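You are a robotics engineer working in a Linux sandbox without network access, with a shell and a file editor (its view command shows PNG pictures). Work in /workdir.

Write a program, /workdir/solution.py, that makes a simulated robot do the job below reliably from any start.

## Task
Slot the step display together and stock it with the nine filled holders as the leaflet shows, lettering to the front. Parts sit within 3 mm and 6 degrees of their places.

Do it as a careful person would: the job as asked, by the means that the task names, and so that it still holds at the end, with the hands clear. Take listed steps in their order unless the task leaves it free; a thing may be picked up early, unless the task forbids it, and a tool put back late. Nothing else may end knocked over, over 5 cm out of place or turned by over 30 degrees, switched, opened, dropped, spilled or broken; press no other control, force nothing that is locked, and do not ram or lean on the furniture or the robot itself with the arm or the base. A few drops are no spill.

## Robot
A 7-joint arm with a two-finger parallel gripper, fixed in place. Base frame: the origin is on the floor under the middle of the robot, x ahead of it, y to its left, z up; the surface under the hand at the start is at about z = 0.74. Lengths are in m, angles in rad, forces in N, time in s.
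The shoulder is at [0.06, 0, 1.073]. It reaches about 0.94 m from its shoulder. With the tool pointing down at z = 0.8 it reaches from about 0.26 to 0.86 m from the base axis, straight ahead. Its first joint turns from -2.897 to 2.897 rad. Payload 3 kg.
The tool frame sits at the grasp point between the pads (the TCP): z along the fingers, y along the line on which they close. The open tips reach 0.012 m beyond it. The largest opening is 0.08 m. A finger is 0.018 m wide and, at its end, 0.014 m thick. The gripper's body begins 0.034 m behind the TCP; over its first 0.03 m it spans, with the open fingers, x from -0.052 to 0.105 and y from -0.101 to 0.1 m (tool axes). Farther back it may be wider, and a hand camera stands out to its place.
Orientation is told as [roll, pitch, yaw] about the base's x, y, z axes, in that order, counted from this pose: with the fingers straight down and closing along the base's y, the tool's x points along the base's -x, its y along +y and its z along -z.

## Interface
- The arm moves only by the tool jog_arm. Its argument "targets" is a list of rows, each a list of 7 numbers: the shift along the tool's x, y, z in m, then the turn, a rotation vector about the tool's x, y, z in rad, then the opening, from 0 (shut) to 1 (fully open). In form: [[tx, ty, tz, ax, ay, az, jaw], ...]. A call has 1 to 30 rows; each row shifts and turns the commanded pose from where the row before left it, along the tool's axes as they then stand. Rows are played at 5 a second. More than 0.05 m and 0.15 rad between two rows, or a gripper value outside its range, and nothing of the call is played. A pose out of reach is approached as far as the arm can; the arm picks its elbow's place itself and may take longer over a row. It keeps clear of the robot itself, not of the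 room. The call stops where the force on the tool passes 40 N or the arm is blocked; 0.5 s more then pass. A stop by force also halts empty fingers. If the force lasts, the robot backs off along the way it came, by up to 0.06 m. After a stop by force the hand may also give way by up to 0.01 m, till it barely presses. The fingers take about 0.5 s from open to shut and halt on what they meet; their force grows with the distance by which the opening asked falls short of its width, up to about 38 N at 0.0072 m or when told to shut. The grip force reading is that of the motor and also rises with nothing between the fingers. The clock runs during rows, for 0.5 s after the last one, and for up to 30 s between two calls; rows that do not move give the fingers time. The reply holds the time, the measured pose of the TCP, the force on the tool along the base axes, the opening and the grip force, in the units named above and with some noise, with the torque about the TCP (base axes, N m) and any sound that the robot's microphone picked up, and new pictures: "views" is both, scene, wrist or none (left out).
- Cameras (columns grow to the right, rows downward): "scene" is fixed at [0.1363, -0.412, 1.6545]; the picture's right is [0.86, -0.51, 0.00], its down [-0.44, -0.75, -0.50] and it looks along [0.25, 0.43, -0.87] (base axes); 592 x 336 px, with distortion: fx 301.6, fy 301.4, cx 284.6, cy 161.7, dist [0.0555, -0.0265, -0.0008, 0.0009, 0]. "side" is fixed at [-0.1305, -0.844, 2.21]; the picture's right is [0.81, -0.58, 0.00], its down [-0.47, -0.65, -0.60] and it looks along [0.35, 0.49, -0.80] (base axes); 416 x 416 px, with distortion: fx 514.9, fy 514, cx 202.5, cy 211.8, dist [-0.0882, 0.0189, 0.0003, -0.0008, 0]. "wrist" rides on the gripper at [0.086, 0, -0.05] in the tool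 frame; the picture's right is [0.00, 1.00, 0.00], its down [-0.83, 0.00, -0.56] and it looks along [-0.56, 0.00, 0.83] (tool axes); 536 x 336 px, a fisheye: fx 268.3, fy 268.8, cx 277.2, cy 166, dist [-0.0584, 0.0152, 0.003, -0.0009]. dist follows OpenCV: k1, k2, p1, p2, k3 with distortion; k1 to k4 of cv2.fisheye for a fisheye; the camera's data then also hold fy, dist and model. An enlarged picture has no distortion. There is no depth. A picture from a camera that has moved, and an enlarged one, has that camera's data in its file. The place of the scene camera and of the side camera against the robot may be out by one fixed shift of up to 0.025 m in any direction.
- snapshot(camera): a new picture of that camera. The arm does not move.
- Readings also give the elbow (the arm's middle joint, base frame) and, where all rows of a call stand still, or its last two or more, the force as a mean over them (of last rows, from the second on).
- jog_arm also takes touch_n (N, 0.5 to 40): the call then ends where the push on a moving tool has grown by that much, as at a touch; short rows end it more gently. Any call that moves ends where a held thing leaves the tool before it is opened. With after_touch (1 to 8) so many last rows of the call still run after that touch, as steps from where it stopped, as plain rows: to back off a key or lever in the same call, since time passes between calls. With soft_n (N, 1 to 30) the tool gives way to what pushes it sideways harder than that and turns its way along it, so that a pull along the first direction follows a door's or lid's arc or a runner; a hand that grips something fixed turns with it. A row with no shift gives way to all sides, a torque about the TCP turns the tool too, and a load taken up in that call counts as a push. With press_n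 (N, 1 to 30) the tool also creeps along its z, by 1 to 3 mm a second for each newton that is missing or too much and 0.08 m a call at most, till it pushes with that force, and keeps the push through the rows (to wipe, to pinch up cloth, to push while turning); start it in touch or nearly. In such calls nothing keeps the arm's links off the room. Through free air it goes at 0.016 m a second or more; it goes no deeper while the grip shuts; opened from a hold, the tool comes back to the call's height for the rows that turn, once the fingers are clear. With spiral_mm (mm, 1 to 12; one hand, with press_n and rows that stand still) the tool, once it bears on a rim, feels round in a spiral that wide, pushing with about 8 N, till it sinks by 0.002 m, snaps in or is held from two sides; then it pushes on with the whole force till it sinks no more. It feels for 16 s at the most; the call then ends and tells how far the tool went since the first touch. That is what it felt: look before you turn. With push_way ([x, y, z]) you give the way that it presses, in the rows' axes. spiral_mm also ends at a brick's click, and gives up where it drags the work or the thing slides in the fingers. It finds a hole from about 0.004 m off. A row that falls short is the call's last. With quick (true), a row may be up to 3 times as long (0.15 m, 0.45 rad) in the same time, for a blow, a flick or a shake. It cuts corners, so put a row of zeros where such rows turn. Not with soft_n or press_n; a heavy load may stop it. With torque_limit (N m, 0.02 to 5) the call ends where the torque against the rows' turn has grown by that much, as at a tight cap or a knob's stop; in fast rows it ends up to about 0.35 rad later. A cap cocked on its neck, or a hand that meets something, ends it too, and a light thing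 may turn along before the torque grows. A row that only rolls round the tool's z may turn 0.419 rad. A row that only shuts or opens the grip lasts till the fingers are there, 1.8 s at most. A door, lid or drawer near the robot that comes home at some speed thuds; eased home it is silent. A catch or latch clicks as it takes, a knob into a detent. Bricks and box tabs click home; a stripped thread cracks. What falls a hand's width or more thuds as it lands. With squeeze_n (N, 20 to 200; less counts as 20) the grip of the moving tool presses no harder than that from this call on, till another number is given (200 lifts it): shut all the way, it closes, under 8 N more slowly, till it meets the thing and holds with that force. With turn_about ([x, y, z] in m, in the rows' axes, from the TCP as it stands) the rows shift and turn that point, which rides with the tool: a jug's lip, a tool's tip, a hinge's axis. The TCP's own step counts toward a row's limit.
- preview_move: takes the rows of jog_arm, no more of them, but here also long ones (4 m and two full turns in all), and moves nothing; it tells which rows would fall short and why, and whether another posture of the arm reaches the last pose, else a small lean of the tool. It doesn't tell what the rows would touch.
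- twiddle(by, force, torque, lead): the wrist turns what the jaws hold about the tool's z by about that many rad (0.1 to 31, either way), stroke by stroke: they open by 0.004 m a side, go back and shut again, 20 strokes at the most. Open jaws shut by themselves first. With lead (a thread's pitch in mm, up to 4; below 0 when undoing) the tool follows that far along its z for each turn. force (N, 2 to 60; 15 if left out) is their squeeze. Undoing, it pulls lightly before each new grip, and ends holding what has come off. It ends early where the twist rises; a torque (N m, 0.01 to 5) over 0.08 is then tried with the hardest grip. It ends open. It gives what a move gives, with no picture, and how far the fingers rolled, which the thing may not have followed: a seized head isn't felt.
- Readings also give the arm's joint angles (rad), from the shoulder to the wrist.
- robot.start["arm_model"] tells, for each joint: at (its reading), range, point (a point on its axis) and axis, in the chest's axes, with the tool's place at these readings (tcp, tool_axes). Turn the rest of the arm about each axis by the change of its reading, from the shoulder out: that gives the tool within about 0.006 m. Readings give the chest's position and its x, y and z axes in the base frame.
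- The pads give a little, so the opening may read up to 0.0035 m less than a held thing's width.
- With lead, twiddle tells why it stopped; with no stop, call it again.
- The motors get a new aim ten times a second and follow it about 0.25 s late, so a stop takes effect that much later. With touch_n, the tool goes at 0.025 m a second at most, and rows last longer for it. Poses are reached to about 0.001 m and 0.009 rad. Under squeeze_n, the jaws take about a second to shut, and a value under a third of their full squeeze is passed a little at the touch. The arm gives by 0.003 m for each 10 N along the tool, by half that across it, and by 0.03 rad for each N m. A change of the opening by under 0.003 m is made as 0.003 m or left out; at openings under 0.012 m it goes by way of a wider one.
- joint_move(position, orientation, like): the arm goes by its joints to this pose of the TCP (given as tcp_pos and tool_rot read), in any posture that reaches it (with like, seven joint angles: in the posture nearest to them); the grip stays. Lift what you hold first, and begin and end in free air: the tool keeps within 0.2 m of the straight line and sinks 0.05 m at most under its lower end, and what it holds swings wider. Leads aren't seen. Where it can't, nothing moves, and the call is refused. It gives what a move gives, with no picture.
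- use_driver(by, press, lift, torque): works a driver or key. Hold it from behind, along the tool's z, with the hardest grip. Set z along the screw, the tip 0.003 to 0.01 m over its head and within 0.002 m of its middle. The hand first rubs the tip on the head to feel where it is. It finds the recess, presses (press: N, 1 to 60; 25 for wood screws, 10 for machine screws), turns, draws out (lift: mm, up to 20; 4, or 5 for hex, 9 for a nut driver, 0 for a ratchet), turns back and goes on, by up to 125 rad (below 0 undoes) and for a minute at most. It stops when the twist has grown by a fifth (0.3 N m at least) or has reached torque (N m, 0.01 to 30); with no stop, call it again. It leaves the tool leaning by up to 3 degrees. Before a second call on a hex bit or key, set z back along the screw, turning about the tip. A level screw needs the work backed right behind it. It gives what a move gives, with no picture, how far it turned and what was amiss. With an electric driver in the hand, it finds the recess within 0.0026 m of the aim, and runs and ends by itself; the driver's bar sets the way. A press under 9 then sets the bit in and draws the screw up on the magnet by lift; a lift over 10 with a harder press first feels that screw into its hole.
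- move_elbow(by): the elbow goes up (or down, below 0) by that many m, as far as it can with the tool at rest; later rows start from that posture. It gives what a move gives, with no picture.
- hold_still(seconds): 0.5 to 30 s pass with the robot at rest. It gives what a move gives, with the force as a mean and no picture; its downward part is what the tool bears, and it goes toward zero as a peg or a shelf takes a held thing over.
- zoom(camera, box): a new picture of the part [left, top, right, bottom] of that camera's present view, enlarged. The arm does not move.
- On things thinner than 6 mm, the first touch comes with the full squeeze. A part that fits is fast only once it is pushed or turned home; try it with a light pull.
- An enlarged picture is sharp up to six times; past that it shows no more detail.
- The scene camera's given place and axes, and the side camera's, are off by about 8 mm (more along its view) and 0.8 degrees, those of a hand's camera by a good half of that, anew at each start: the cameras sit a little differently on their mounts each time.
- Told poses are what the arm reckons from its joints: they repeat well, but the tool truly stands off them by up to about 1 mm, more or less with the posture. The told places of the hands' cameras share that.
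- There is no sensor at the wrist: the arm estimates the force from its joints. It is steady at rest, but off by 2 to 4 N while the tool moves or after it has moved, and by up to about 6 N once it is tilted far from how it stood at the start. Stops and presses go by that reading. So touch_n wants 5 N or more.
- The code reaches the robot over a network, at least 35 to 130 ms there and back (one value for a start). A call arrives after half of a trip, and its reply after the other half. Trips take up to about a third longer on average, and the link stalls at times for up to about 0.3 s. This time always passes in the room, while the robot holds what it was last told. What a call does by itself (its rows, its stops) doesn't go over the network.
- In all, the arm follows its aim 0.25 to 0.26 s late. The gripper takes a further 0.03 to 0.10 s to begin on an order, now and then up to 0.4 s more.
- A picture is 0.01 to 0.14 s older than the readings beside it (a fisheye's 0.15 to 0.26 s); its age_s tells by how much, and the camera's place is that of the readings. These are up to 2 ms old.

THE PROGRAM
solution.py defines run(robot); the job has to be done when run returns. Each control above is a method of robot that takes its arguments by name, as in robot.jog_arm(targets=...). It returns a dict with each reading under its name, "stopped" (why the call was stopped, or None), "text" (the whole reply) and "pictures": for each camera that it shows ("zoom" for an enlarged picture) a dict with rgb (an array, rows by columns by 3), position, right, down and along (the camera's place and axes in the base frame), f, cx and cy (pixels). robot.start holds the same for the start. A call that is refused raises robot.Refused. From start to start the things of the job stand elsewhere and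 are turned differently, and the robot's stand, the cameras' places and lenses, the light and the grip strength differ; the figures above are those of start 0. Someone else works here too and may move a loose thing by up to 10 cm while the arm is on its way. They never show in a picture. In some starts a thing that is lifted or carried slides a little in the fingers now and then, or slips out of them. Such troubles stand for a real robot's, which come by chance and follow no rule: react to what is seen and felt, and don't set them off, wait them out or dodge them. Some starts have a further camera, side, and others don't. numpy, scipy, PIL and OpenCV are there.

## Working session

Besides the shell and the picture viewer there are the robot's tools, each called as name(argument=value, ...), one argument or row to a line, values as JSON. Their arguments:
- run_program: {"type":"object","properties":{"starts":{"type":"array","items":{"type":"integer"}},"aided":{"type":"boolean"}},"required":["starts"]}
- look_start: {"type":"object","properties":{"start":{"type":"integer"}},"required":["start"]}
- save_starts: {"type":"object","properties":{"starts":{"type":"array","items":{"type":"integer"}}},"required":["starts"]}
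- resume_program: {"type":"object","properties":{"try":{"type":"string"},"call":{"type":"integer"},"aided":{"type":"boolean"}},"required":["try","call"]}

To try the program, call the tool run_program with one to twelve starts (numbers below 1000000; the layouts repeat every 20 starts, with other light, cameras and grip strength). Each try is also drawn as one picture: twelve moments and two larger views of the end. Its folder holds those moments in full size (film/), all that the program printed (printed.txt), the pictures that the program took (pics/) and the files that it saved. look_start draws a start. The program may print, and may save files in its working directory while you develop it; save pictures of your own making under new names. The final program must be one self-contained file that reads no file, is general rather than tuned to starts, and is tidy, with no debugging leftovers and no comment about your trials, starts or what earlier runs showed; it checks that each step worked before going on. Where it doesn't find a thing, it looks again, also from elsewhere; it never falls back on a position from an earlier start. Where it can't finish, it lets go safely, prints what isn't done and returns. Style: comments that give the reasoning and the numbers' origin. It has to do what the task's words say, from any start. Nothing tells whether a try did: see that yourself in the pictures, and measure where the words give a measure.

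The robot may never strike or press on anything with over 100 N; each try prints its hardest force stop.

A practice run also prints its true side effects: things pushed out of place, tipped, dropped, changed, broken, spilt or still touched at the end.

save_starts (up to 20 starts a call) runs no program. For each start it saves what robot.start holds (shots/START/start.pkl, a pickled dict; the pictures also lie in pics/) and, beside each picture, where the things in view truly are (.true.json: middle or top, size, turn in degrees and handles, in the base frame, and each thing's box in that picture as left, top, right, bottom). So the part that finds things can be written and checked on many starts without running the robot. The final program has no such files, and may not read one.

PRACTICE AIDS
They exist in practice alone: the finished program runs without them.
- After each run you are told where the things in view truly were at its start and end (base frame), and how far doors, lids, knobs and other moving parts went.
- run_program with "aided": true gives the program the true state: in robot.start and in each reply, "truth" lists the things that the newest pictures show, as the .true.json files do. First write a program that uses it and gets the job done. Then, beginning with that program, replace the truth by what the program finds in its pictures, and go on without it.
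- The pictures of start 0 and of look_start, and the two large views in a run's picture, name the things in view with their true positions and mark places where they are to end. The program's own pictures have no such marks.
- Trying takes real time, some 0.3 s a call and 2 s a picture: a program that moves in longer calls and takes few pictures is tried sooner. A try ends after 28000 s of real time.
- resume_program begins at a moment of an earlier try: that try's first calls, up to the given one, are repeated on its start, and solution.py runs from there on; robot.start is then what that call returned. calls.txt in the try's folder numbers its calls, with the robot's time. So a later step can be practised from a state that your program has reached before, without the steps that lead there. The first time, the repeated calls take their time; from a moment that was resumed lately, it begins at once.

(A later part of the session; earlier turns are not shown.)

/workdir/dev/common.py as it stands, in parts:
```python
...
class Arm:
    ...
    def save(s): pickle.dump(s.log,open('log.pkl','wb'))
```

run_program(
  starts=[51000,51101,51202,51303,51407,51509,51612,51713,51814,51915,52017,52118],
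)

```text
start 51000: the program ran to its end; ended at 1050 s after 596 calls; force stops 0; side effects: none; picture: runs/038_start51000/film.png
truly, at the start (base frame, m): stepped side panel middle [0.577, 0.296, 0.797], turned 180.0 degrees; stepped side panel middle [0.622, 0.296, 0.797], turned -180.0 degrees; name board middle [0.342, 0.034, 0.759], turned -90.0 degrees; pocket shelf middle [0.35, 0.302, 0.758], turned -90.0 degrees; filled gift holder middle [0.477, -0.228, 0.804], turned -92.0 degrees; filled gift holder middle [0.377, -0.146, 0.804], turned -85.0 degrees; filled gift holder middle [0.577, -0.31, 0.804], turned -78.0 degrees; notched rail middle [0.378, 0.034, 0.759], turned -90.0 degrees; pocket shelf middle [0.43, 0.302, 0.758], turned -90.0 degrees; filled gift holder middle [0.377, -0.31, 0.804], turned -96.0 degrees; filled gift holder middle [0.574, -0.163, 0.804], turned 3.0 degrees; filled gift holder middle [0.37, -0.235, 0.804], turned 178.0 degrees; notched rail middle [0.414, 0.034, 0.759], turned -90.0 degrees; pocket shelf middle [0.51, 0.302, 0.758], turned -90.0 degrees; filled gift holder middle [0.477, -0.31, 0.804], turned -100.0 degrees; filled gift holder middle [0.577, -0.228, 0.804], turned -93.0 degrees
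truly, at the end (base frame, m): stepped side panel middle [0.544, 0.127, 0.801], turned -90.0 degrees; stepped side panel middle [0.544, -0.059, 0.801], turned -90.0 degrees; name board middle [0.469, 0.035, 0.775], turned -90.0 degrees; pocket shelf middle [0.6, 0.035, 0.848], turned -90.0 degrees; filled gift holder middle [0.488, 0.035, 0.85], turned -90.0 degrees; filled gift holder middle [0.488, 0.094, 0.85], turned -90.0 degrees; filled gift holder middle [0.488, -0.023, 0.85], turned -90.0 degrees; notched rail middle [0.581, 0.035, 0.831], turned -90.0 degrees; pocket shelf middle [0.544, 0.034, 0.82], turned -90.0 degrees; filled gift holder middle [0.544, -0.023, 0.878], turned -90.0 degrees; filled gift holder middle [0.544, 0.092, 0.878], turned -90.0 degrees; filled gift holder middle [0.545, 0.035, 0.878], turned -90.0 degrees; notched rail middle [0.525, 0.035, 0.803], turned -90.0 degrees; pocket shelf middle [0.488, 0.035, 0.792], turned -90.0 degrees; filled gift holder middle [0.6, -0.024, 0.906], turned -90.0 degrees; filled gift holder middle [0.6, 0.035, 0.906], turned -90.0 degrees
Done.

start 51101: the program ran to its end; ended at 920 s after 560 calls; force stops 0; side effects: none; picture: runs/038_start51101/film.png
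truly, at the start (base frame, m): stepped side panel middle [0.234, 0.794, 0.797], turned -135.0 degrees; stepped side panel middle [0.266, 0.826, 0.797], turned -135.0 degrees; name board middle [0.253, 0.443, 0.759], turned -45.0 degrees; pocket shelf middle [0.069, 0.638, 0.758], turned -45.0 degrees; filled gift holder middle [0.534, 0.353, 0.804], turned -47.0 degrees; filled gift holder middle [0.405, 0.354, 0.804], turned 123.0 degrees; filled gift holder middle [0.663, 0.366, 0.804], turned -33.0 degrees; notched rail middle [0.279, 0.468, 0.759], turned -45.0 degrees; pocket shelf middle [0.126, 0.694, 0.758], turned -45.0 degrees; filled gift holder middle [0.497, 0.235, 0.804], turned -108.0 degrees; filled gift holder middle [0.54, 0.476, 0.804], turned -165.0 degrees; filled gift holder middle [0.474, 0.297, 0.804], turned 35.0 degrees; notched rail middle [0.304, 0.494, 0.759], turned -45.0 degrees; pocket shelf middle [0.182, 0.751, 0.758], turned -45.0 degrees; filled gift holder middle [0.592, 0.295, 0.804], turned -55.0 degrees; filled gift holder middle [0.605, 0.424, 0.804], turned -48.0 degrees
truly, at the end (base frame, m): stepped side panel middle [0.33, 0.651, 0.801], turned -45.0 degrees; stepped side panel middle [0.462, 0.52, 0.801], turned -45.0 degrees; name board middle [0.343, 0.533, 0.775], turned -45.0 degrees; pocket shelf middle [0.435, 0.626, 0.848], turned -45.0 degrees; filled gift holder middle [0.356, 0.547, 0.85], turned -45.0 degrees; filled gift holder middle [0.315, 0.587, 0.85], turned -45.0 degrees; filled gift holder middle [0.397, 0.506, 0.85], turned -45.0 degrees; notched rail middle [0.422, 0.612, 0.831], turned -45.0 degrees; pocket shelf middle [0.396, 0.586, 0.82], turned -45.0 degrees; filled gift holder middle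 [0.437, 0.545, 0.878], turned -45.0 degrees; filled gift holder middle [0.354, 0.627, 0.878], turned -45.0 degrees; filled gift holder middle [0.395, 0.586, 0.878], turned -45.0 degrees; notched rail middle [0.383, 0.572, 0.803], turned -45.0 degrees; pocket shelf middle [0.356, 0.547, 0.792], turned -45.0 degrees; filled gift holder middle [0.477, 0.585, 0.906], turned -45.0 degrees; filled gift holder middle [0.435, 0.626, 0.906], turned -45.0 degrees
Done.

start 51202: the program ran to its end; ended at 959 s after 550 calls; force stops 0; side effects: none; picture: runs/038_start51202/film.png
truly, at the start (base frame, m): stepped side panel middle [0.234, 0.653, 0.797], turned -135.0 degrees; stepped side panel middle [0.266, 0.684, 0.797], turned -135.0 degrees; name board middle [0.253, 0.301, 0.759], turned -45.0 degrees; pocket shelf middle [0.069, 0.496, 0.758], turned -45.0 degrees; filled gift holder middle [0.534, 0.212, 0.804], turned -47.0 degrees; filled gift holder middle [0.405, 0.199, 0.804], turned -40.0 degrees; filled gift holder middle [0.663, 0.224, 0.804], turned -33.0 degrees; notched rail middle [0.279, 0.327, 0.759], turned -45.0 degrees; pocket shelf middle [0.126, 0.553, 0.758], turned -45.0 degrees; filled gift holder middle [0.521, 0.083, 0.804], turned -51.0 degrees; filled gift holder middle [0.547, 0.34, 0.804], turned -44.0 degrees; filled gift holder middle [0.463, 0.141, 0.804], turned -37.0 degrees; notched rail middle [0.304, 0.352, 0.759], turned -45.0 degrees; pocket shelf middle [0.182, 0.61, 0.758], turned -45.0 degrees; filled gift holder middle [0.582, 0.156, 0.804], turned -112.0 degrees; filled gift holder middle [0.605, 0.307, 0.804], turned 135.0 degrees
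truly, at the end (base frame, m): stepped side panel middle [0.33, 0.51, 0.801], turned -45.0 degrees; stepped side panel middle [0.462, 0.379, 0.801], turned -45.0 degrees; name board middle [0.343, 0.392, 0.775], turned -45.0 degrees; pocket shelf middle [0.435, 0.484, 0.848], turned -45.0 degrees; filled gift holder middle [0.356, 0.405, 0.85], turned -44.0 degrees; filled gift holder middle [0.315, 0.446, 0.85], turned -44.0 degrees; filled gift holder middle [0.397, 0.364, 0.85], turned -45.0 degrees; notched rail middle [0.422, 0.471, 0.831], turned -45.0 degrees; pocket shelf middle [0.396, 0.445, 0.82], turned -45.0 degrees; filled gift holder middle [0.436, 0.404, 0.878], turned -44.0 degrees; filled gift holder middle [0.354, 0.486, 0.878], turned -44.0 degrees; filled gift holder middle [0.395, 0.445, 0.878], turned -45.0 degrees; notched rail middle [0.382, 0.431, 0.803], turned -45.0 degrees; pocket shelf middle [0.356, 0.405, 0.792], turned -45.0 degrees; filled gift holder middle [0.476, 0.444, 0.906], turned -44.0 degrees; filled gift holder middle [0.435, 0.484, 0.906], turned -44.0 degrees
Done.

start 51303: the program ran to its end; ended at 968 s after 557 calls; force stops 0; side effects: none; picture: runs/038_start51303/film.png
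truly, at the start (base frame, m): stepped side panel middle [0.627, 0.296, 0.797], turned 180.0 degrees; stepped side panel middle [0.672, 0.296, 0.797], turned 180.0 degrees; name board middle [0.392, 0.034, 0.759], turned -90.0 degrees; pocket shelf middle [0.4, 0.302, 0.758], turned -90.0 degrees; filled gift holder middle [0.527, -0.228, 0.804], turned -92.0 degrees; filled gift holder middle [0.427, -0.146, 0.804], turned -85.0 degrees; filled gift holder middle [0.627, -0.31, 0.804], turned -78.0 degrees; notched rail middle [0.428, 0.034, 0.759], turned -90.0 degrees; pocket shelf middle [0.48, 0.302, 0.758], turned -90.0 degrees; filled gift holder middle [0.444, -0.311, 0.804], turned 140.0 degrees; filled gift holder middle [0.62, -0.14, 0.804], turned 78.0 degrees; filled gift holder middle [0.442, -0.211, 0.804], turned -91.0 degrees; notched rail middle [0.464, 0.034, 0.759], turned -90.0 degrees; pocket shelf middle [0.56, 0.302, 0.758], turned -90.0 degrees; filled gift holder middle [0.527, -0.31, 0.804], turned -100.0 degrees; filled gift holder middle [0.627, -0.228, 0.804], turned -93.0 degrees
truly, at the end (base frame, m): stepped side panel middle [0.594, 0.127, 0.801], turned -90.0 degrees; stepped side panel middle [0.594, -0.059, 0.801], turned -90.0 degrees; name board middle [0.519, 0.034, 0.775], turned -90.0 degrees; pocket shelf middle [0.65, 0.034, 0.848], turned -90.0 degrees; filled gift holder middle [0.538, 0.035, 0.85], turned -90.0 degrees; filled gift holder middle [0.538, 0.092, 0.85], turned -90.0 degrees; filled gift holder middle [0.538, -0.023, 0.85], turned -90.0 degrees; notched rail middle [0.631, 0.034, 0.831], turned -90.0 degrees; pocket shelf middle [0.594, 0.034, 0.82], turned -90.0 degrees; filled gift holder middle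 [0.594, 0.033, 0.878], turned -90.0 degrees; filled gift holder middle [0.594, -0.024, 0.878], turned -90.0 degrees; filled gift holder middle [0.593, 0.092, 0.878], turned -90.0 degrees; notched rail middle [0.575, 0.034, 0.803], turned -90.0 degrees; pocket shelf middle [0.538, 0.035, 0.792], turned -90.0 degrees; filled gift holder middle [0.65, -0.024, 0.906], turned -90.0 degrees; filled gift holder middle [0.65, 0.034, 0.906], turned -90.0 degrees
Done.

start 51407: the program ran to its end; ended at 1639 s after 846 calls; force stops 1, the hardest at 40 N; side effects: none; picture: runs/038_start51407/film.png
truly, at the start (base frame, m): stepped side panel middle [0.163, 0.723, 0.797], turned -135.0 degrees; stepped side panel middle [0.195, 0.755, 0.797], turned -135.0 degrees; name board middle [0.182, 0.372, 0.759], turned -45.0 degrees; pocket shelf middle [-0.001, 0.567, 0.758], turned -45.0 degrees; filled gift holder middle [0.477, 0.295, 0.804], turned 38.0 degrees; filled gift holder middle [0.335, 0.27, 0.804], turned -40.0 degrees; filled gift holder middle [0.609, 0.295, 0.804], turned -77.0 degrees; notched rail middle [0.208, 0.397, 0.759], turned -45.0 degrees; pocket shelf middle [0.055, 0.624, 0.758], turned -45.0 degrees; filled gift holder middle [0.435, 0.143, 0.804], turned 157.0 degrees; filled gift holder middle [0.476, 0.411, 0.804], turned -44.0 degrees; filled gift holder middle [0.393, 0.212, 0.804], turned -37.0 degrees; notched rail middle [0.233, 0.423, 0.759], turned -45.0 degrees; pocket shelf middle [0.112, 0.68, 0.758], turned -45.0 degrees; filled gift holder middle [0.521, 0.224, 0.804], turned -55.0 degrees; filled gift holder middle [0.534, 0.353, 0.804], turned -48.0 degrees
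truly, at the end (base frame, m): stepped side panel middle [0.26, 0.581, 0.801], turned -45.0 degrees; stepped side panel middle [0.391, 0.45, 0.801], turned -45.0 degrees; name board middle [0.273, 0.463, 0.775], turned -45.0 degrees; pocket shelf middle [0.365, 0.556, 0.848], turned -45.0 degrees; filled gift holder middle [0.286, 0.477, 0.85], turned -45.0 degrees; filled gift holder middle [0.244, 0.518, 0.85], turned -45.0 degrees; filled gift holder middle [0.327, 0.436, 0.85], turned -45.0 degrees; notched rail middle [0.352, 0.542, 0.831], turned -45.0 degrees; pocket shelf middle [0.325, 0.516, 0.82], turned -45.0 degrees; filled gift holder middle [0.366, 0.475, 0.878], turned -45.0 degrees; filled gift holder middle [0.284, 0.557, 0.878], turned -45.0 degrees; filled gift holder middle [0.326, 0.516, 0.878], turned -45.0 degrees; notched rail middle [0.312, 0.502, 0.803], turned -45.0 degrees; pocket shelf middle [0.286, 0.477, 0.792], turned -45.0 degrees; filled gift holder middle [0.406, 0.515, 0.906], turned -45.0 degrees; filled gift holder middle [0.365, 0.556, 0.906], turned -45.0 degrees
Setback: stopped in row 1: the force on the tool passed its limit at 40 N (the readings are from after the stop)
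Setback: stopped in row 1: the held thing left the tool
Setback: the fingers have missed the holder
Setback: stopped in row 1: the held thing left the tool
Done.

start 51509: the program ran to its end; ended at 1550 s after 817 calls; force stops 0; side effects: none; picture: runs/038_start51509/film.png
truly, at the start (base frame, m): stepped side panel middle [0.234, 0.794, 0.797], turned -135.0 degrees; stepped side panel middle [0.266, 0.826, 0.797], turned -135.0 degrees; name board middle [0.253, 0.443, 0.759], turned -45.0 degrees; pocket shelf middle [0.069, 0.638, 0.758], turned -45.0 degrees; filled gift holder middle [0.534, 0.353, 0.804], turned -47.0 degrees; filled gift holder middle [0.42, 0.351, 0.804], turned -88.0 degrees; filled gift holder middle [0.661, 0.352, 0.804], turned -66.0 degrees; notched rail middle [0.279, 0.468, 0.759], turned -45.0 degrees; pocket shelf middle [0.126, 0.694, 0.758], turned -45.0 degrees; filled gift holder middle [0.521, 0.224, 0.804], turned -51.0 degrees; filled gift holder middle [0.536, 0.492, 0.804], turned -138.0 degrees; filled gift holder middle [0.463, 0.282, 0.804], turned -37.0 degrees; notched rail middle [0.304, 0.494, 0.759], turned -45.0 degrees; pocket shelf middle [0.182, 0.751, 0.758], turned -45.0 degrees; filled gift holder middle [0.592, 0.295, 0.804], turned -55.0 degrees; filled gift holder middle [0.605, 0.424, 0.804], turned -48.0 degrees
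truly, at the end (base frame, m): stepped side panel middle [0.33, 0.652, 0.801], turned -45.0 degrees; stepped side panel middle [0.462, 0.52, 0.801], turned -45.0 degrees; name board middle [0.343, 0.533, 0.775], turned -45.0 degrees; pocket shelf middle [0.436, 0.625, 0.848], turned -45.0 degrees; filled gift holder middle [0.356, 0.547, 0.85], turned -45.0 degrees; filled gift holder middle [0.315, 0.588, 0.85], turned -45.0 degrees; filled gift holder middle [0.397, 0.506, 0.85], turned -45.0 degrees; notched rail middle [0.422, 0.613, 0.831], turned -45.0 degrees; pocket shelf middle [0.396, 0.586, 0.82], turned -45.0 degrees; filled gift holder middle [0.438, 0.545, 0.878], turned -45.0 degrees; filled gift holder middle [0.355, 0.627, 0.878], turned -45.0 degrees; filled gift holder middle [0.397, 0.587, 0.878], turned -45.0 degrees; notched rail middle [0.383, 0.573, 0.803], turned -45.0 degrees; pocket shelf middle [0.356, 0.547, 0.792], turned -45.0 degrees; filled gift holder middle [0.477, 0.585, 0.906], turned -45.0 degrees; filled gift holder middle [0.435, 0.626, 0.906], turned -45.0 degrees
Setback: stopped in row 2: the held thing left the tool
Setback: stopped in row 1: the held thing left the tool
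Setback: stopped in row 7: the held thing left the tool
Done.

start 51612: the program ran to its end; ended at 962 s after 542 calls; force stops 0; side effects: none; picture: runs/038_start51612/film.png
truly, at the start (base frame, m): stepped side panel middle [0.305, 0.653, 0.797], turned -135.0 degrees; stepped side panel middle [0.337, 0.684, 0.797], turned -135.0 degrees; name board middle [0.324, 0.301, 0.759], turned -45.0 degrees; pocket shelf middle [0.14, 0.496, 0.758], turned -45.0 degrees; filled gift holder middle [0.605, 0.212, 0.804], turned -47.0 degrees; filled gift holder middle [0.468, 0.211, 0.804], turned 121.0 degrees; filled gift holder middle [0.733, 0.224, 0.804], turned -33.0 degrees; notched rail middle [0.349, 0.327, 0.759], turned -45.0 degrees; pocket shelf middle [0.197, 0.553, 0.758], turned -45.0 degrees; filled gift holder middle [0.592, 0.083, 0.804], turned -51.0 degrees; filled gift holder middle [0.617, 0.34, 0.804], turned -44.0 degrees; filled gift holder middle [0.534, 0.141, 0.804], turned -37.0 degrees; notched rail middle [0.375, 0.352, 0.759], turned -45.0 degrees; pocket shelf middle [0.253, 0.61, 0.758], turned -45.0 degrees; filled gift holder middle [0.663, 0.154, 0.804], turned -55.0 degrees; filled gift holder middle [0.675, 0.282, 0.804], turned -48.0 degrees
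truly, at the end (base frame, m): stepped side panel middle [0.401, 0.51, 0.801], turned -45.0 degrees; stepped side panel middle [0.533, 0.379, 0.801], turned -45.0 degrees; name board middle [0.414, 0.391, 0.775], turned -45.0 degrees; pocket shelf middle [0.507, 0.484, 0.848], turned -45.0 degrees; filled gift holder middle [0.427, 0.405, 0.85], turned -45.0 degrees; filled gift holder middle [0.387, 0.446, 0.85], turned -45.0 degrees; filled gift holder middle [0.468, 0.365, 0.85], turned -45.0 degrees; notched rail middle [0.493, 0.471, 0.831], turned -45.0 degrees; pocket shelf middle [0.467, 0.444, 0.82], turned -45.0 degrees; filled gift holder middle [0.509, 0.404, 0.878], turned -45.0 degrees; filled gift holder middle [0.426, 0.486, 0.878], turned -45.0 degrees; filled gift holder middle [0.467, 0.444, 0.878], turned -45.0 degrees; notched rail middle [0.454, 0.431, 0.803], turned -45.0 degrees; pocket shelf middle [0.427, 0.405, 0.792], turned -45.0 degrees; filled gift holder middle [0.547, 0.444, 0.906], turned -45.0 degrees; filled gift holder middle [0.507, 0.484, 0.906], turned -45.0 degrees
Done.

start 51713: the program ran to its end; ended at 996 s after 575 calls; force stops 0; side effects: none; picture: runs/038_start51713/film.png
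truly, at the start (base frame, m): stepped side panel middle [0.163, 0.653, 0.797], turned -135.0 degrees; stepped side panel middle [0.195, 0.684, 0.797], turned -135.0 degrees; name board middle [0.182, 0.301, 0.759], turned -45.0 degrees; pocket shelf middle [-0.001, 0.496, 0.758], turned -45.0 degrees; filled gift holder middle [0.461, 0.19, 0.804], turned 66.0 degrees; filled gift holder middle [0.335, 0.199, 0.804], turned -40.0 degrees; filled gift holder middle [0.588, 0.208, 0.804], turned -163.0 degrees; notched rail middle [0.208, 0.327, 0.759], turned -45.0 degrees; pocket shelf middle [0.055, 0.553, 0.758], turned -45.0 degrees; filled gift holder middle [0.451, 0.083, 0.804], turned -51.0 degrees; filled gift holder middle [0.494, 0.337, 0.804], turned -137.0 degrees; filled gift holder middle [0.393, 0.141, 0.804], turned -37.0 degrees; notched rail middle [0.233, 0.352, 0.759], turned -45.0 degrees; pocket shelf middle [0.112, 0.61, 0.758], turned -45.0 degrees; filled gift holder middle [0.521, 0.154, 0.804], turned -55.0 degrees; filled gift holder middle [0.534, 0.282, 0.804], turned -48.0 degrees
truly, at the end (base frame, m): stepped side panel middle [0.259, 0.51, 0.801], turned -45.0 degrees; stepped side panel middle [0.391, 0.379, 0.801], turned -45.0 degrees; name board middle [0.273, 0.391, 0.775], turned -45.0 degrees; pocket shelf middle [0.365, 0.485, 0.848], turned -45.0 degrees; filled gift holder middle [0.327, 0.364, 0.85], turned -45.0 degrees; filled gift holder middle [0.244, 0.446, 0.85], turned -45.0 degrees; filled gift holder middle [0.285, 0.406, 0.85], turned -45.0 degrees; notched rail middle [0.352, 0.471, 0.831], turned -45.0 degrees; pocket shelf middle [0.325, 0.445, 0.82], turned -45.0 degrees; filled gift holder middle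 [0.366, 0.404, 0.878], turned -45.0 degrees; filled gift holder middle [0.284, 0.486, 0.878], turned -45.0 degrees; filled gift holder middle [0.325, 0.445, 0.878], turned -45.0 degrees; notched rail middle [0.312, 0.431, 0.803], turned -45.0 degrees; pocket shelf middle [0.285, 0.405, 0.792], turned -45.0 degrees; filled gift holder middle [0.405, 0.444, 0.906], turned -45.0 degrees; filled gift holder middle [0.365, 0.485, 0.906], turned -45.0 degrees
Done.

start 51814: the program ran to its end; ended at 931 s after 539 calls; force stops 0; side effects: none; picture: runs/038_start51814/film.png
truly, at the start (base frame, m): stepped side panel middle [0.199, 0.688, 0.797], turned -135.0 degrees; stepped side panel middle [0.231, 0.72, 0.797], turned -135.0 degrees; name board middle [0.218, 0.337, 0.759], turned -45.0 degrees; pocket shelf middle [0.034, 0.532, 0.758], turned -45.0 degrees; filled gift holder middle [0.499, 0.247, 0.804], turned -47.0 degrees; filled gift holder middle [0.382, 0.244, 0.804], turned -143.0 degrees; filled gift holder middle [0.61, 0.268, 0.804], turned 21.0 degrees; notched rail middle [0.243, 0.362, 0.759], turned -45.0 degrees; pocket shelf middle [0.091, 0.588, 0.758], turned -45.0 degrees; filled gift holder middle [0.486, 0.118, 0.804], turned -51.0 degrees; filled gift holder middle [0.511, 0.376, 0.804], turned -44.0 degrees; filled gift holder middle [0.428, 0.176, 0.804], turned -37.0 degrees; notched rail middle [0.269, 0.387, 0.759], turned -45.0 degrees; pocket shelf middle [0.147, 0.645, 0.758], turned -45.0 degrees; filled gift holder middle [0.557, 0.189, 0.804], turned -55.0 degrees; filled gift holder middle [0.569, 0.318, 0.804], turned -48.0 degrees
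truly, at the end (base frame, m): stepped side panel middle [0.295, 0.546, 0.801], turned -45.0 degrees; stepped side panel middle [0.426, 0.414, 0.801], turned -45.0 degrees; name board middle [0.308, 0.427, 0.775], turned -45.0 degrees; pocket shelf middle [0.401, 0.519, 0.848], turned -45.0 degrees; filled gift holder middle [0.321, 0.441, 0.85], turned -45.0 degrees; filled gift holder middle [0.28, 0.482, 0.85], turned -45.0 degrees; filled gift holder middle [0.362, 0.4, 0.85], turned -45.0 degrees; notched rail middle [0.387, 0.506, 0.831], turned -45.0 degrees; pocket shelf middle [0.361, 0.48, 0.82], turned -45.0 degrees; filled gift holder middle [0.401, 0.44, 0.878], turned -45.0 degrees; filled gift holder middle [0.32, 0.521, 0.878], turned -45.0 degrees; filled gift holder middle [0.36, 0.481, 0.878], turned -45.0 degrees; notched rail middle [0.347, 0.466, 0.803], turned -45.0 degrees; pocket shelf middle [0.321, 0.441, 0.792], turned -45.0 degrees; filled gift holder middle [0.442, 0.479, 0.906], turned -45.0 degrees; filled gift holder middle [0.4, 0.519, 0.906], turned -45.0 degrees
Done.

start 51915: the program ran to its end; ended at 1016 s after 586 calls; force stops 0; side effects: none; picture: runs/038_start51915/film.png
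truly, at the start (base frame, m): stepped side panel middle [0.305, 0.723, 0.797], turned -135.0 degrees; stepped side panel middle [0.337, 0.755, 0.797], turned -135.0 degrees; name board middle [0.324, 0.372, 0.759], turned -45.0 degrees; pocket shelf middle [0.14, 0.567, 0.758], turned -45.0 degrees; filled gift holder middle [0.605, 0.282, 0.804], turned -47.0 degrees; filled gift holder middle [0.47, 0.252, 0.804], turned -135.0 degrees; filled gift holder middle [0.733, 0.295, 0.804], turned -33.0 degrees; notched rail middle [0.349, 0.397, 0.759], turned -45.0 degrees; pocket shelf middle [0.197, 0.624, 0.758], turned -45.0 degrees; filled gift holder middle [0.592, 0.154, 0.804], turned -51.0 degrees; filled gift holder middle [0.62, 0.422, 0.804], turned 102.0 degrees; filled gift holder middle [0.534, 0.212, 0.804], turned -37.0 degrees; notched rail middle [0.375, 0.423, 0.759], turned -45.0 degrees; pocket shelf middle [0.253, 0.68, 0.758], turned -45.0 degrees; filled gift holder middle [0.663, 0.224, 0.804], turned -55.0 degrees; filled gift holder middle [0.668, 0.34, 0.804], turned -79.0 degrees
truly, at the end (base frame, m): stepped side panel middle [0.401, 0.581, 0.801], turned -45.0 degrees; stepped side panel middle [0.533, 0.45, 0.801], turned -45.0 degrees; name board middle [0.414, 0.462, 0.775], turned -45.0 degrees; pocket shelf middle [0.506, 0.555, 0.848], turned -45.0 degrees; filled gift holder middle [0.427, 0.476, 0.85], turned -44.0 degrees; filled gift holder middle [0.386, 0.517, 0.85], turned -45.0 degrees; filled gift holder middle [0.468, 0.436, 0.85], turned -44.0 degrees; notched rail middle [0.493, 0.542, 0.831], turned -45.0 degrees; pocket shelf middle [0.467, 0.516, 0.82], turned -45.0 degrees; filled gift holder middle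 [0.467, 0.515, 0.878], turned -44.0 degrees; filled gift holder middle [0.508, 0.474, 0.878], turned -45.0 degrees; filled gift holder middle [0.425, 0.557, 0.878], turned -45.0 degrees; notched rail middle [0.453, 0.502, 0.803], turned -45.0 degrees; pocket shelf middle [0.427, 0.476, 0.792], turned -45.0 degrees; filled gift holder middle [0.546, 0.515, 0.906], turned -44.0 degrees; filled gift holder middle [0.506, 0.556, 0.906], turned -45.0 degrees
Done.

start 52017: the program ran to its end; ended at 1107 s after 610 calls; force stops 0; side effects: none; picture: runs/038_start52017/film.png
truly, at the start (base frame, m): stepped side panel middle [0.577, 0.396, 0.797], turned -180.0 degrees; stepped side panel middle [0.622, 0.396, 0.797], turned -180.0 degrees; name board middle [0.342, 0.134, 0.759], turned -90.0 degrees; pocket shelf middle [0.35, 0.402, 0.758], turned -90.0 degrees; filled gift holder middle [0.477, -0.128, 0.804], turned -92.0 degrees; filled gift holder middle [0.377, -0.046, 0.804], turned -85.0 degrees; filled gift holder middle [0.587, -0.223, 0.804], turned -11.0 degrees; notched rail middle [0.378, 0.134, 0.759], turned -90.0 degrees; pocket shelf middle [0.43, 0.402, 0.758], turned -90.0 degrees; filled gift holder middle [0.377, -0.21, 0.804], turned -96.0 degrees; filled gift holder middle [0.577, -0.046, 0.804], turned -89.0 degrees; filled gift holder middle [0.377, -0.128, 0.804], turned -82.0 degrees; notched rail middle [0.414, 0.134, 0.759], turned -90.0 degrees; pocket shelf middle [0.51, 0.402, 0.758], turned -90.0 degrees; filled gift holder middle [0.477, -0.21, 0.804], turned -100.0 degrees; filled gift holder middle [0.577, -0.128, 0.804], turned -93.0 degrees
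truly, at the end (base frame, m): stepped side panel middle [0.544, 0.228, 0.801], turned -90.0 degrees; stepped side panel middle [0.544, 0.042, 0.801], turned -90.0 degrees; name board middle [0.469, 0.134, 0.775], turned -90.0 degrees; pocket shelf middle [0.599, 0.135, 0.848], turned -90.0 degrees; filled gift holder middle [0.488, 0.135, 0.85], turned -90.0 degrees; filled gift holder middle [0.487, 0.193, 0.85], turned -90.0 degrees; filled gift holder middle [0.487, 0.077, 0.85], turned -90.0 degrees; notched rail middle [0.58, 0.135, 0.831], turned -90.0 degrees; pocket shelf middle [0.544, 0.134, 0.82], turned -90.0 degrees; filled gift holder middle [0.543, 0.077, 0.878], turned -90.0 degrees; filled gift holder middle [0.543, 0.192, 0.878], turned -90.0 degrees; filled gift holder middle [0.544, 0.134, 0.878], turned -90.0 degrees; notched rail middle [0.525, 0.135, 0.803], turned -90.0 degrees; pocket shelf middle [0.488, 0.135, 0.792], turned -90.0 degrees; filled gift holder middle [0.6, 0.077, 0.906], turned -90.0 degrees; filled gift holder middle [0.599, 0.135, 0.906], turned -90.0 degrees
Setback: stopped in row 22: the held thing left the tool
Done.

start 52118: the program ran to its end; ended at 1126 s after 627 calls; force stops 0; side effects: none; picture: runs/038_start52118/film.png
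truly, at the start (base frame, m): stepped side panel middle [0.269, 0.688, 0.797], turned -135.0 degrees; stepped side panel middle [0.301, 0.72, 0.797], turned -135.0 degrees; name board middle [0.288, 0.337, 0.759], turned -45.0 degrees; pocket shelf middle [0.105, 0.532, 0.758], turned -45.0 degrees; filled gift holder middle [0.571, 0.23, 0.804], turned 149.0 degrees; filled gift holder middle [0.441, 0.234, 0.804], turned -40.0 degrees; filled gift holder middle [0.698, 0.26, 0.804], turned -33.0 degrees; notched rail middle [0.314, 0.362, 0.759], turned -45.0 degrees; pocket shelf middle [0.161, 0.588, 0.758], turned -45.0 degrees; filled gift holder middle [0.557, 0.118, 0.804], turned -51.0 degrees; filled gift holder middle [0.582, 0.376, 0.804], turned -44.0 degrees; filled gift holder middle [0.499, 0.176, 0.804], turned -37.0 degrees; notched rail middle [0.339, 0.387, 0.759], turned -45.0 degrees; pocket shelf middle [0.218, 0.645, 0.758], turned -45.0 degrees; filled gift holder middle [0.627, 0.189, 0.804], turned -55.0 degrees; filled gift holder middle [0.64, 0.318, 0.804], turned -48.0 degrees
truly, at the end (base frame, m): stepped side panel middle [0.366, 0.546, 0.801], turned -45.0 degrees; stepped side panel middle [0.497, 0.415, 0.801], turned -45.0 degrees; name board middle [0.379, 0.427, 0.775], turned -45.0 degrees; pocket shelf middle [0.471, 0.52, 0.848], turned -45.0 degrees; filled gift holder middle [0.391, 0.441, 0.85], turned -45.0 degrees; filled gift holder middle [0.35, 0.481, 0.85], turned -45.0 degrees; filled gift holder middle [0.433, 0.4, 0.85], turned -45.0 degrees; notched rail middle [0.458, 0.507, 0.831], turned -45.0 degrees; pocket shelf middle [0.431, 0.481, 0.82], turned -45.0 degrees; filled gift holder middle [0.472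, 0.44, 0.878], turned -45.0 degrees; filled gift holder middle [0.391, 0.522, 0.878], turned -45.0 degrees; filled gift holder middle [0.432, 0.481, 0.878], turned -45.0 degrees; notched rail middle [0.418, 0.467, 0.803], turned -45.0 degrees; pocket shelf middle [0.392, 0.441, 0.792], turned -45.0 degrees; filled gift holder middle [0.47, 0.521, 0.906], turned -45.0 degrees; filled gift holder middle [0.429, 0.561, 0.906], turned -45.0 degrees
Setback: the front rail only goes in half way
Done.
```

```bash
cd /workdir && cp solution.py dev/solution_v9.py && ls runs/038_start51407 runs/038_start51407/film | head -40; ls runs/038_start51407/pics | tail -4; cat > dev/ends.py <<'E'
import sys,glob
from PIL import Image, ImageDraw
dirs=sorted(glob.glob(f'runs/{sys.argv[1]}_start*'))
W,H=536,336
im=Image.new('RGB',(W*3,H*((len(dirs)+2)//3)))
for i,d in enumerate(dirs):
    ps=sorted(glob.glob(d+'/pics/*.png'),key=lambda p:int(p.split('/')[-1].split('_')[0]))
    a=Image.open(ps[-1]).convert('RGB'); a.thumbnail((W,H)); ImageDraw.Draw(a).text((4,4),d.split('start')[1],fill=(255,0,0))
    im.paste(a,(W*(i%3),H*(i//3)))
im.save(f'/tmp/ends_{sys.argv[1]}.png')
E
python3 dev/ends.py 038; grep -n "force on\|left the tool" runs/038_start51407/calls.txt | cut -c1-300; head -3 runs/038_start51407/calls.txt | cut -c1-300
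```

```text
runs/038_start51407:
calls.txt
film
film.png
pics
printed.txt
solution.py

runs/038_start51407/film:
00_0s.png
01_37s.png
02_118s.png
03_169s.png
04_238s.png
05_332s.png
06_567s.png
07_782s.png
08_961s.png
09_1137s.png
10_1411s.png
11_1639s.png
902_zoom.json
902_zoom.png
905_zoom.json
905_zoom.png
1 1.1 s hold_still
2 1.2 s snapshot
3 4.6 s jog_arm
```

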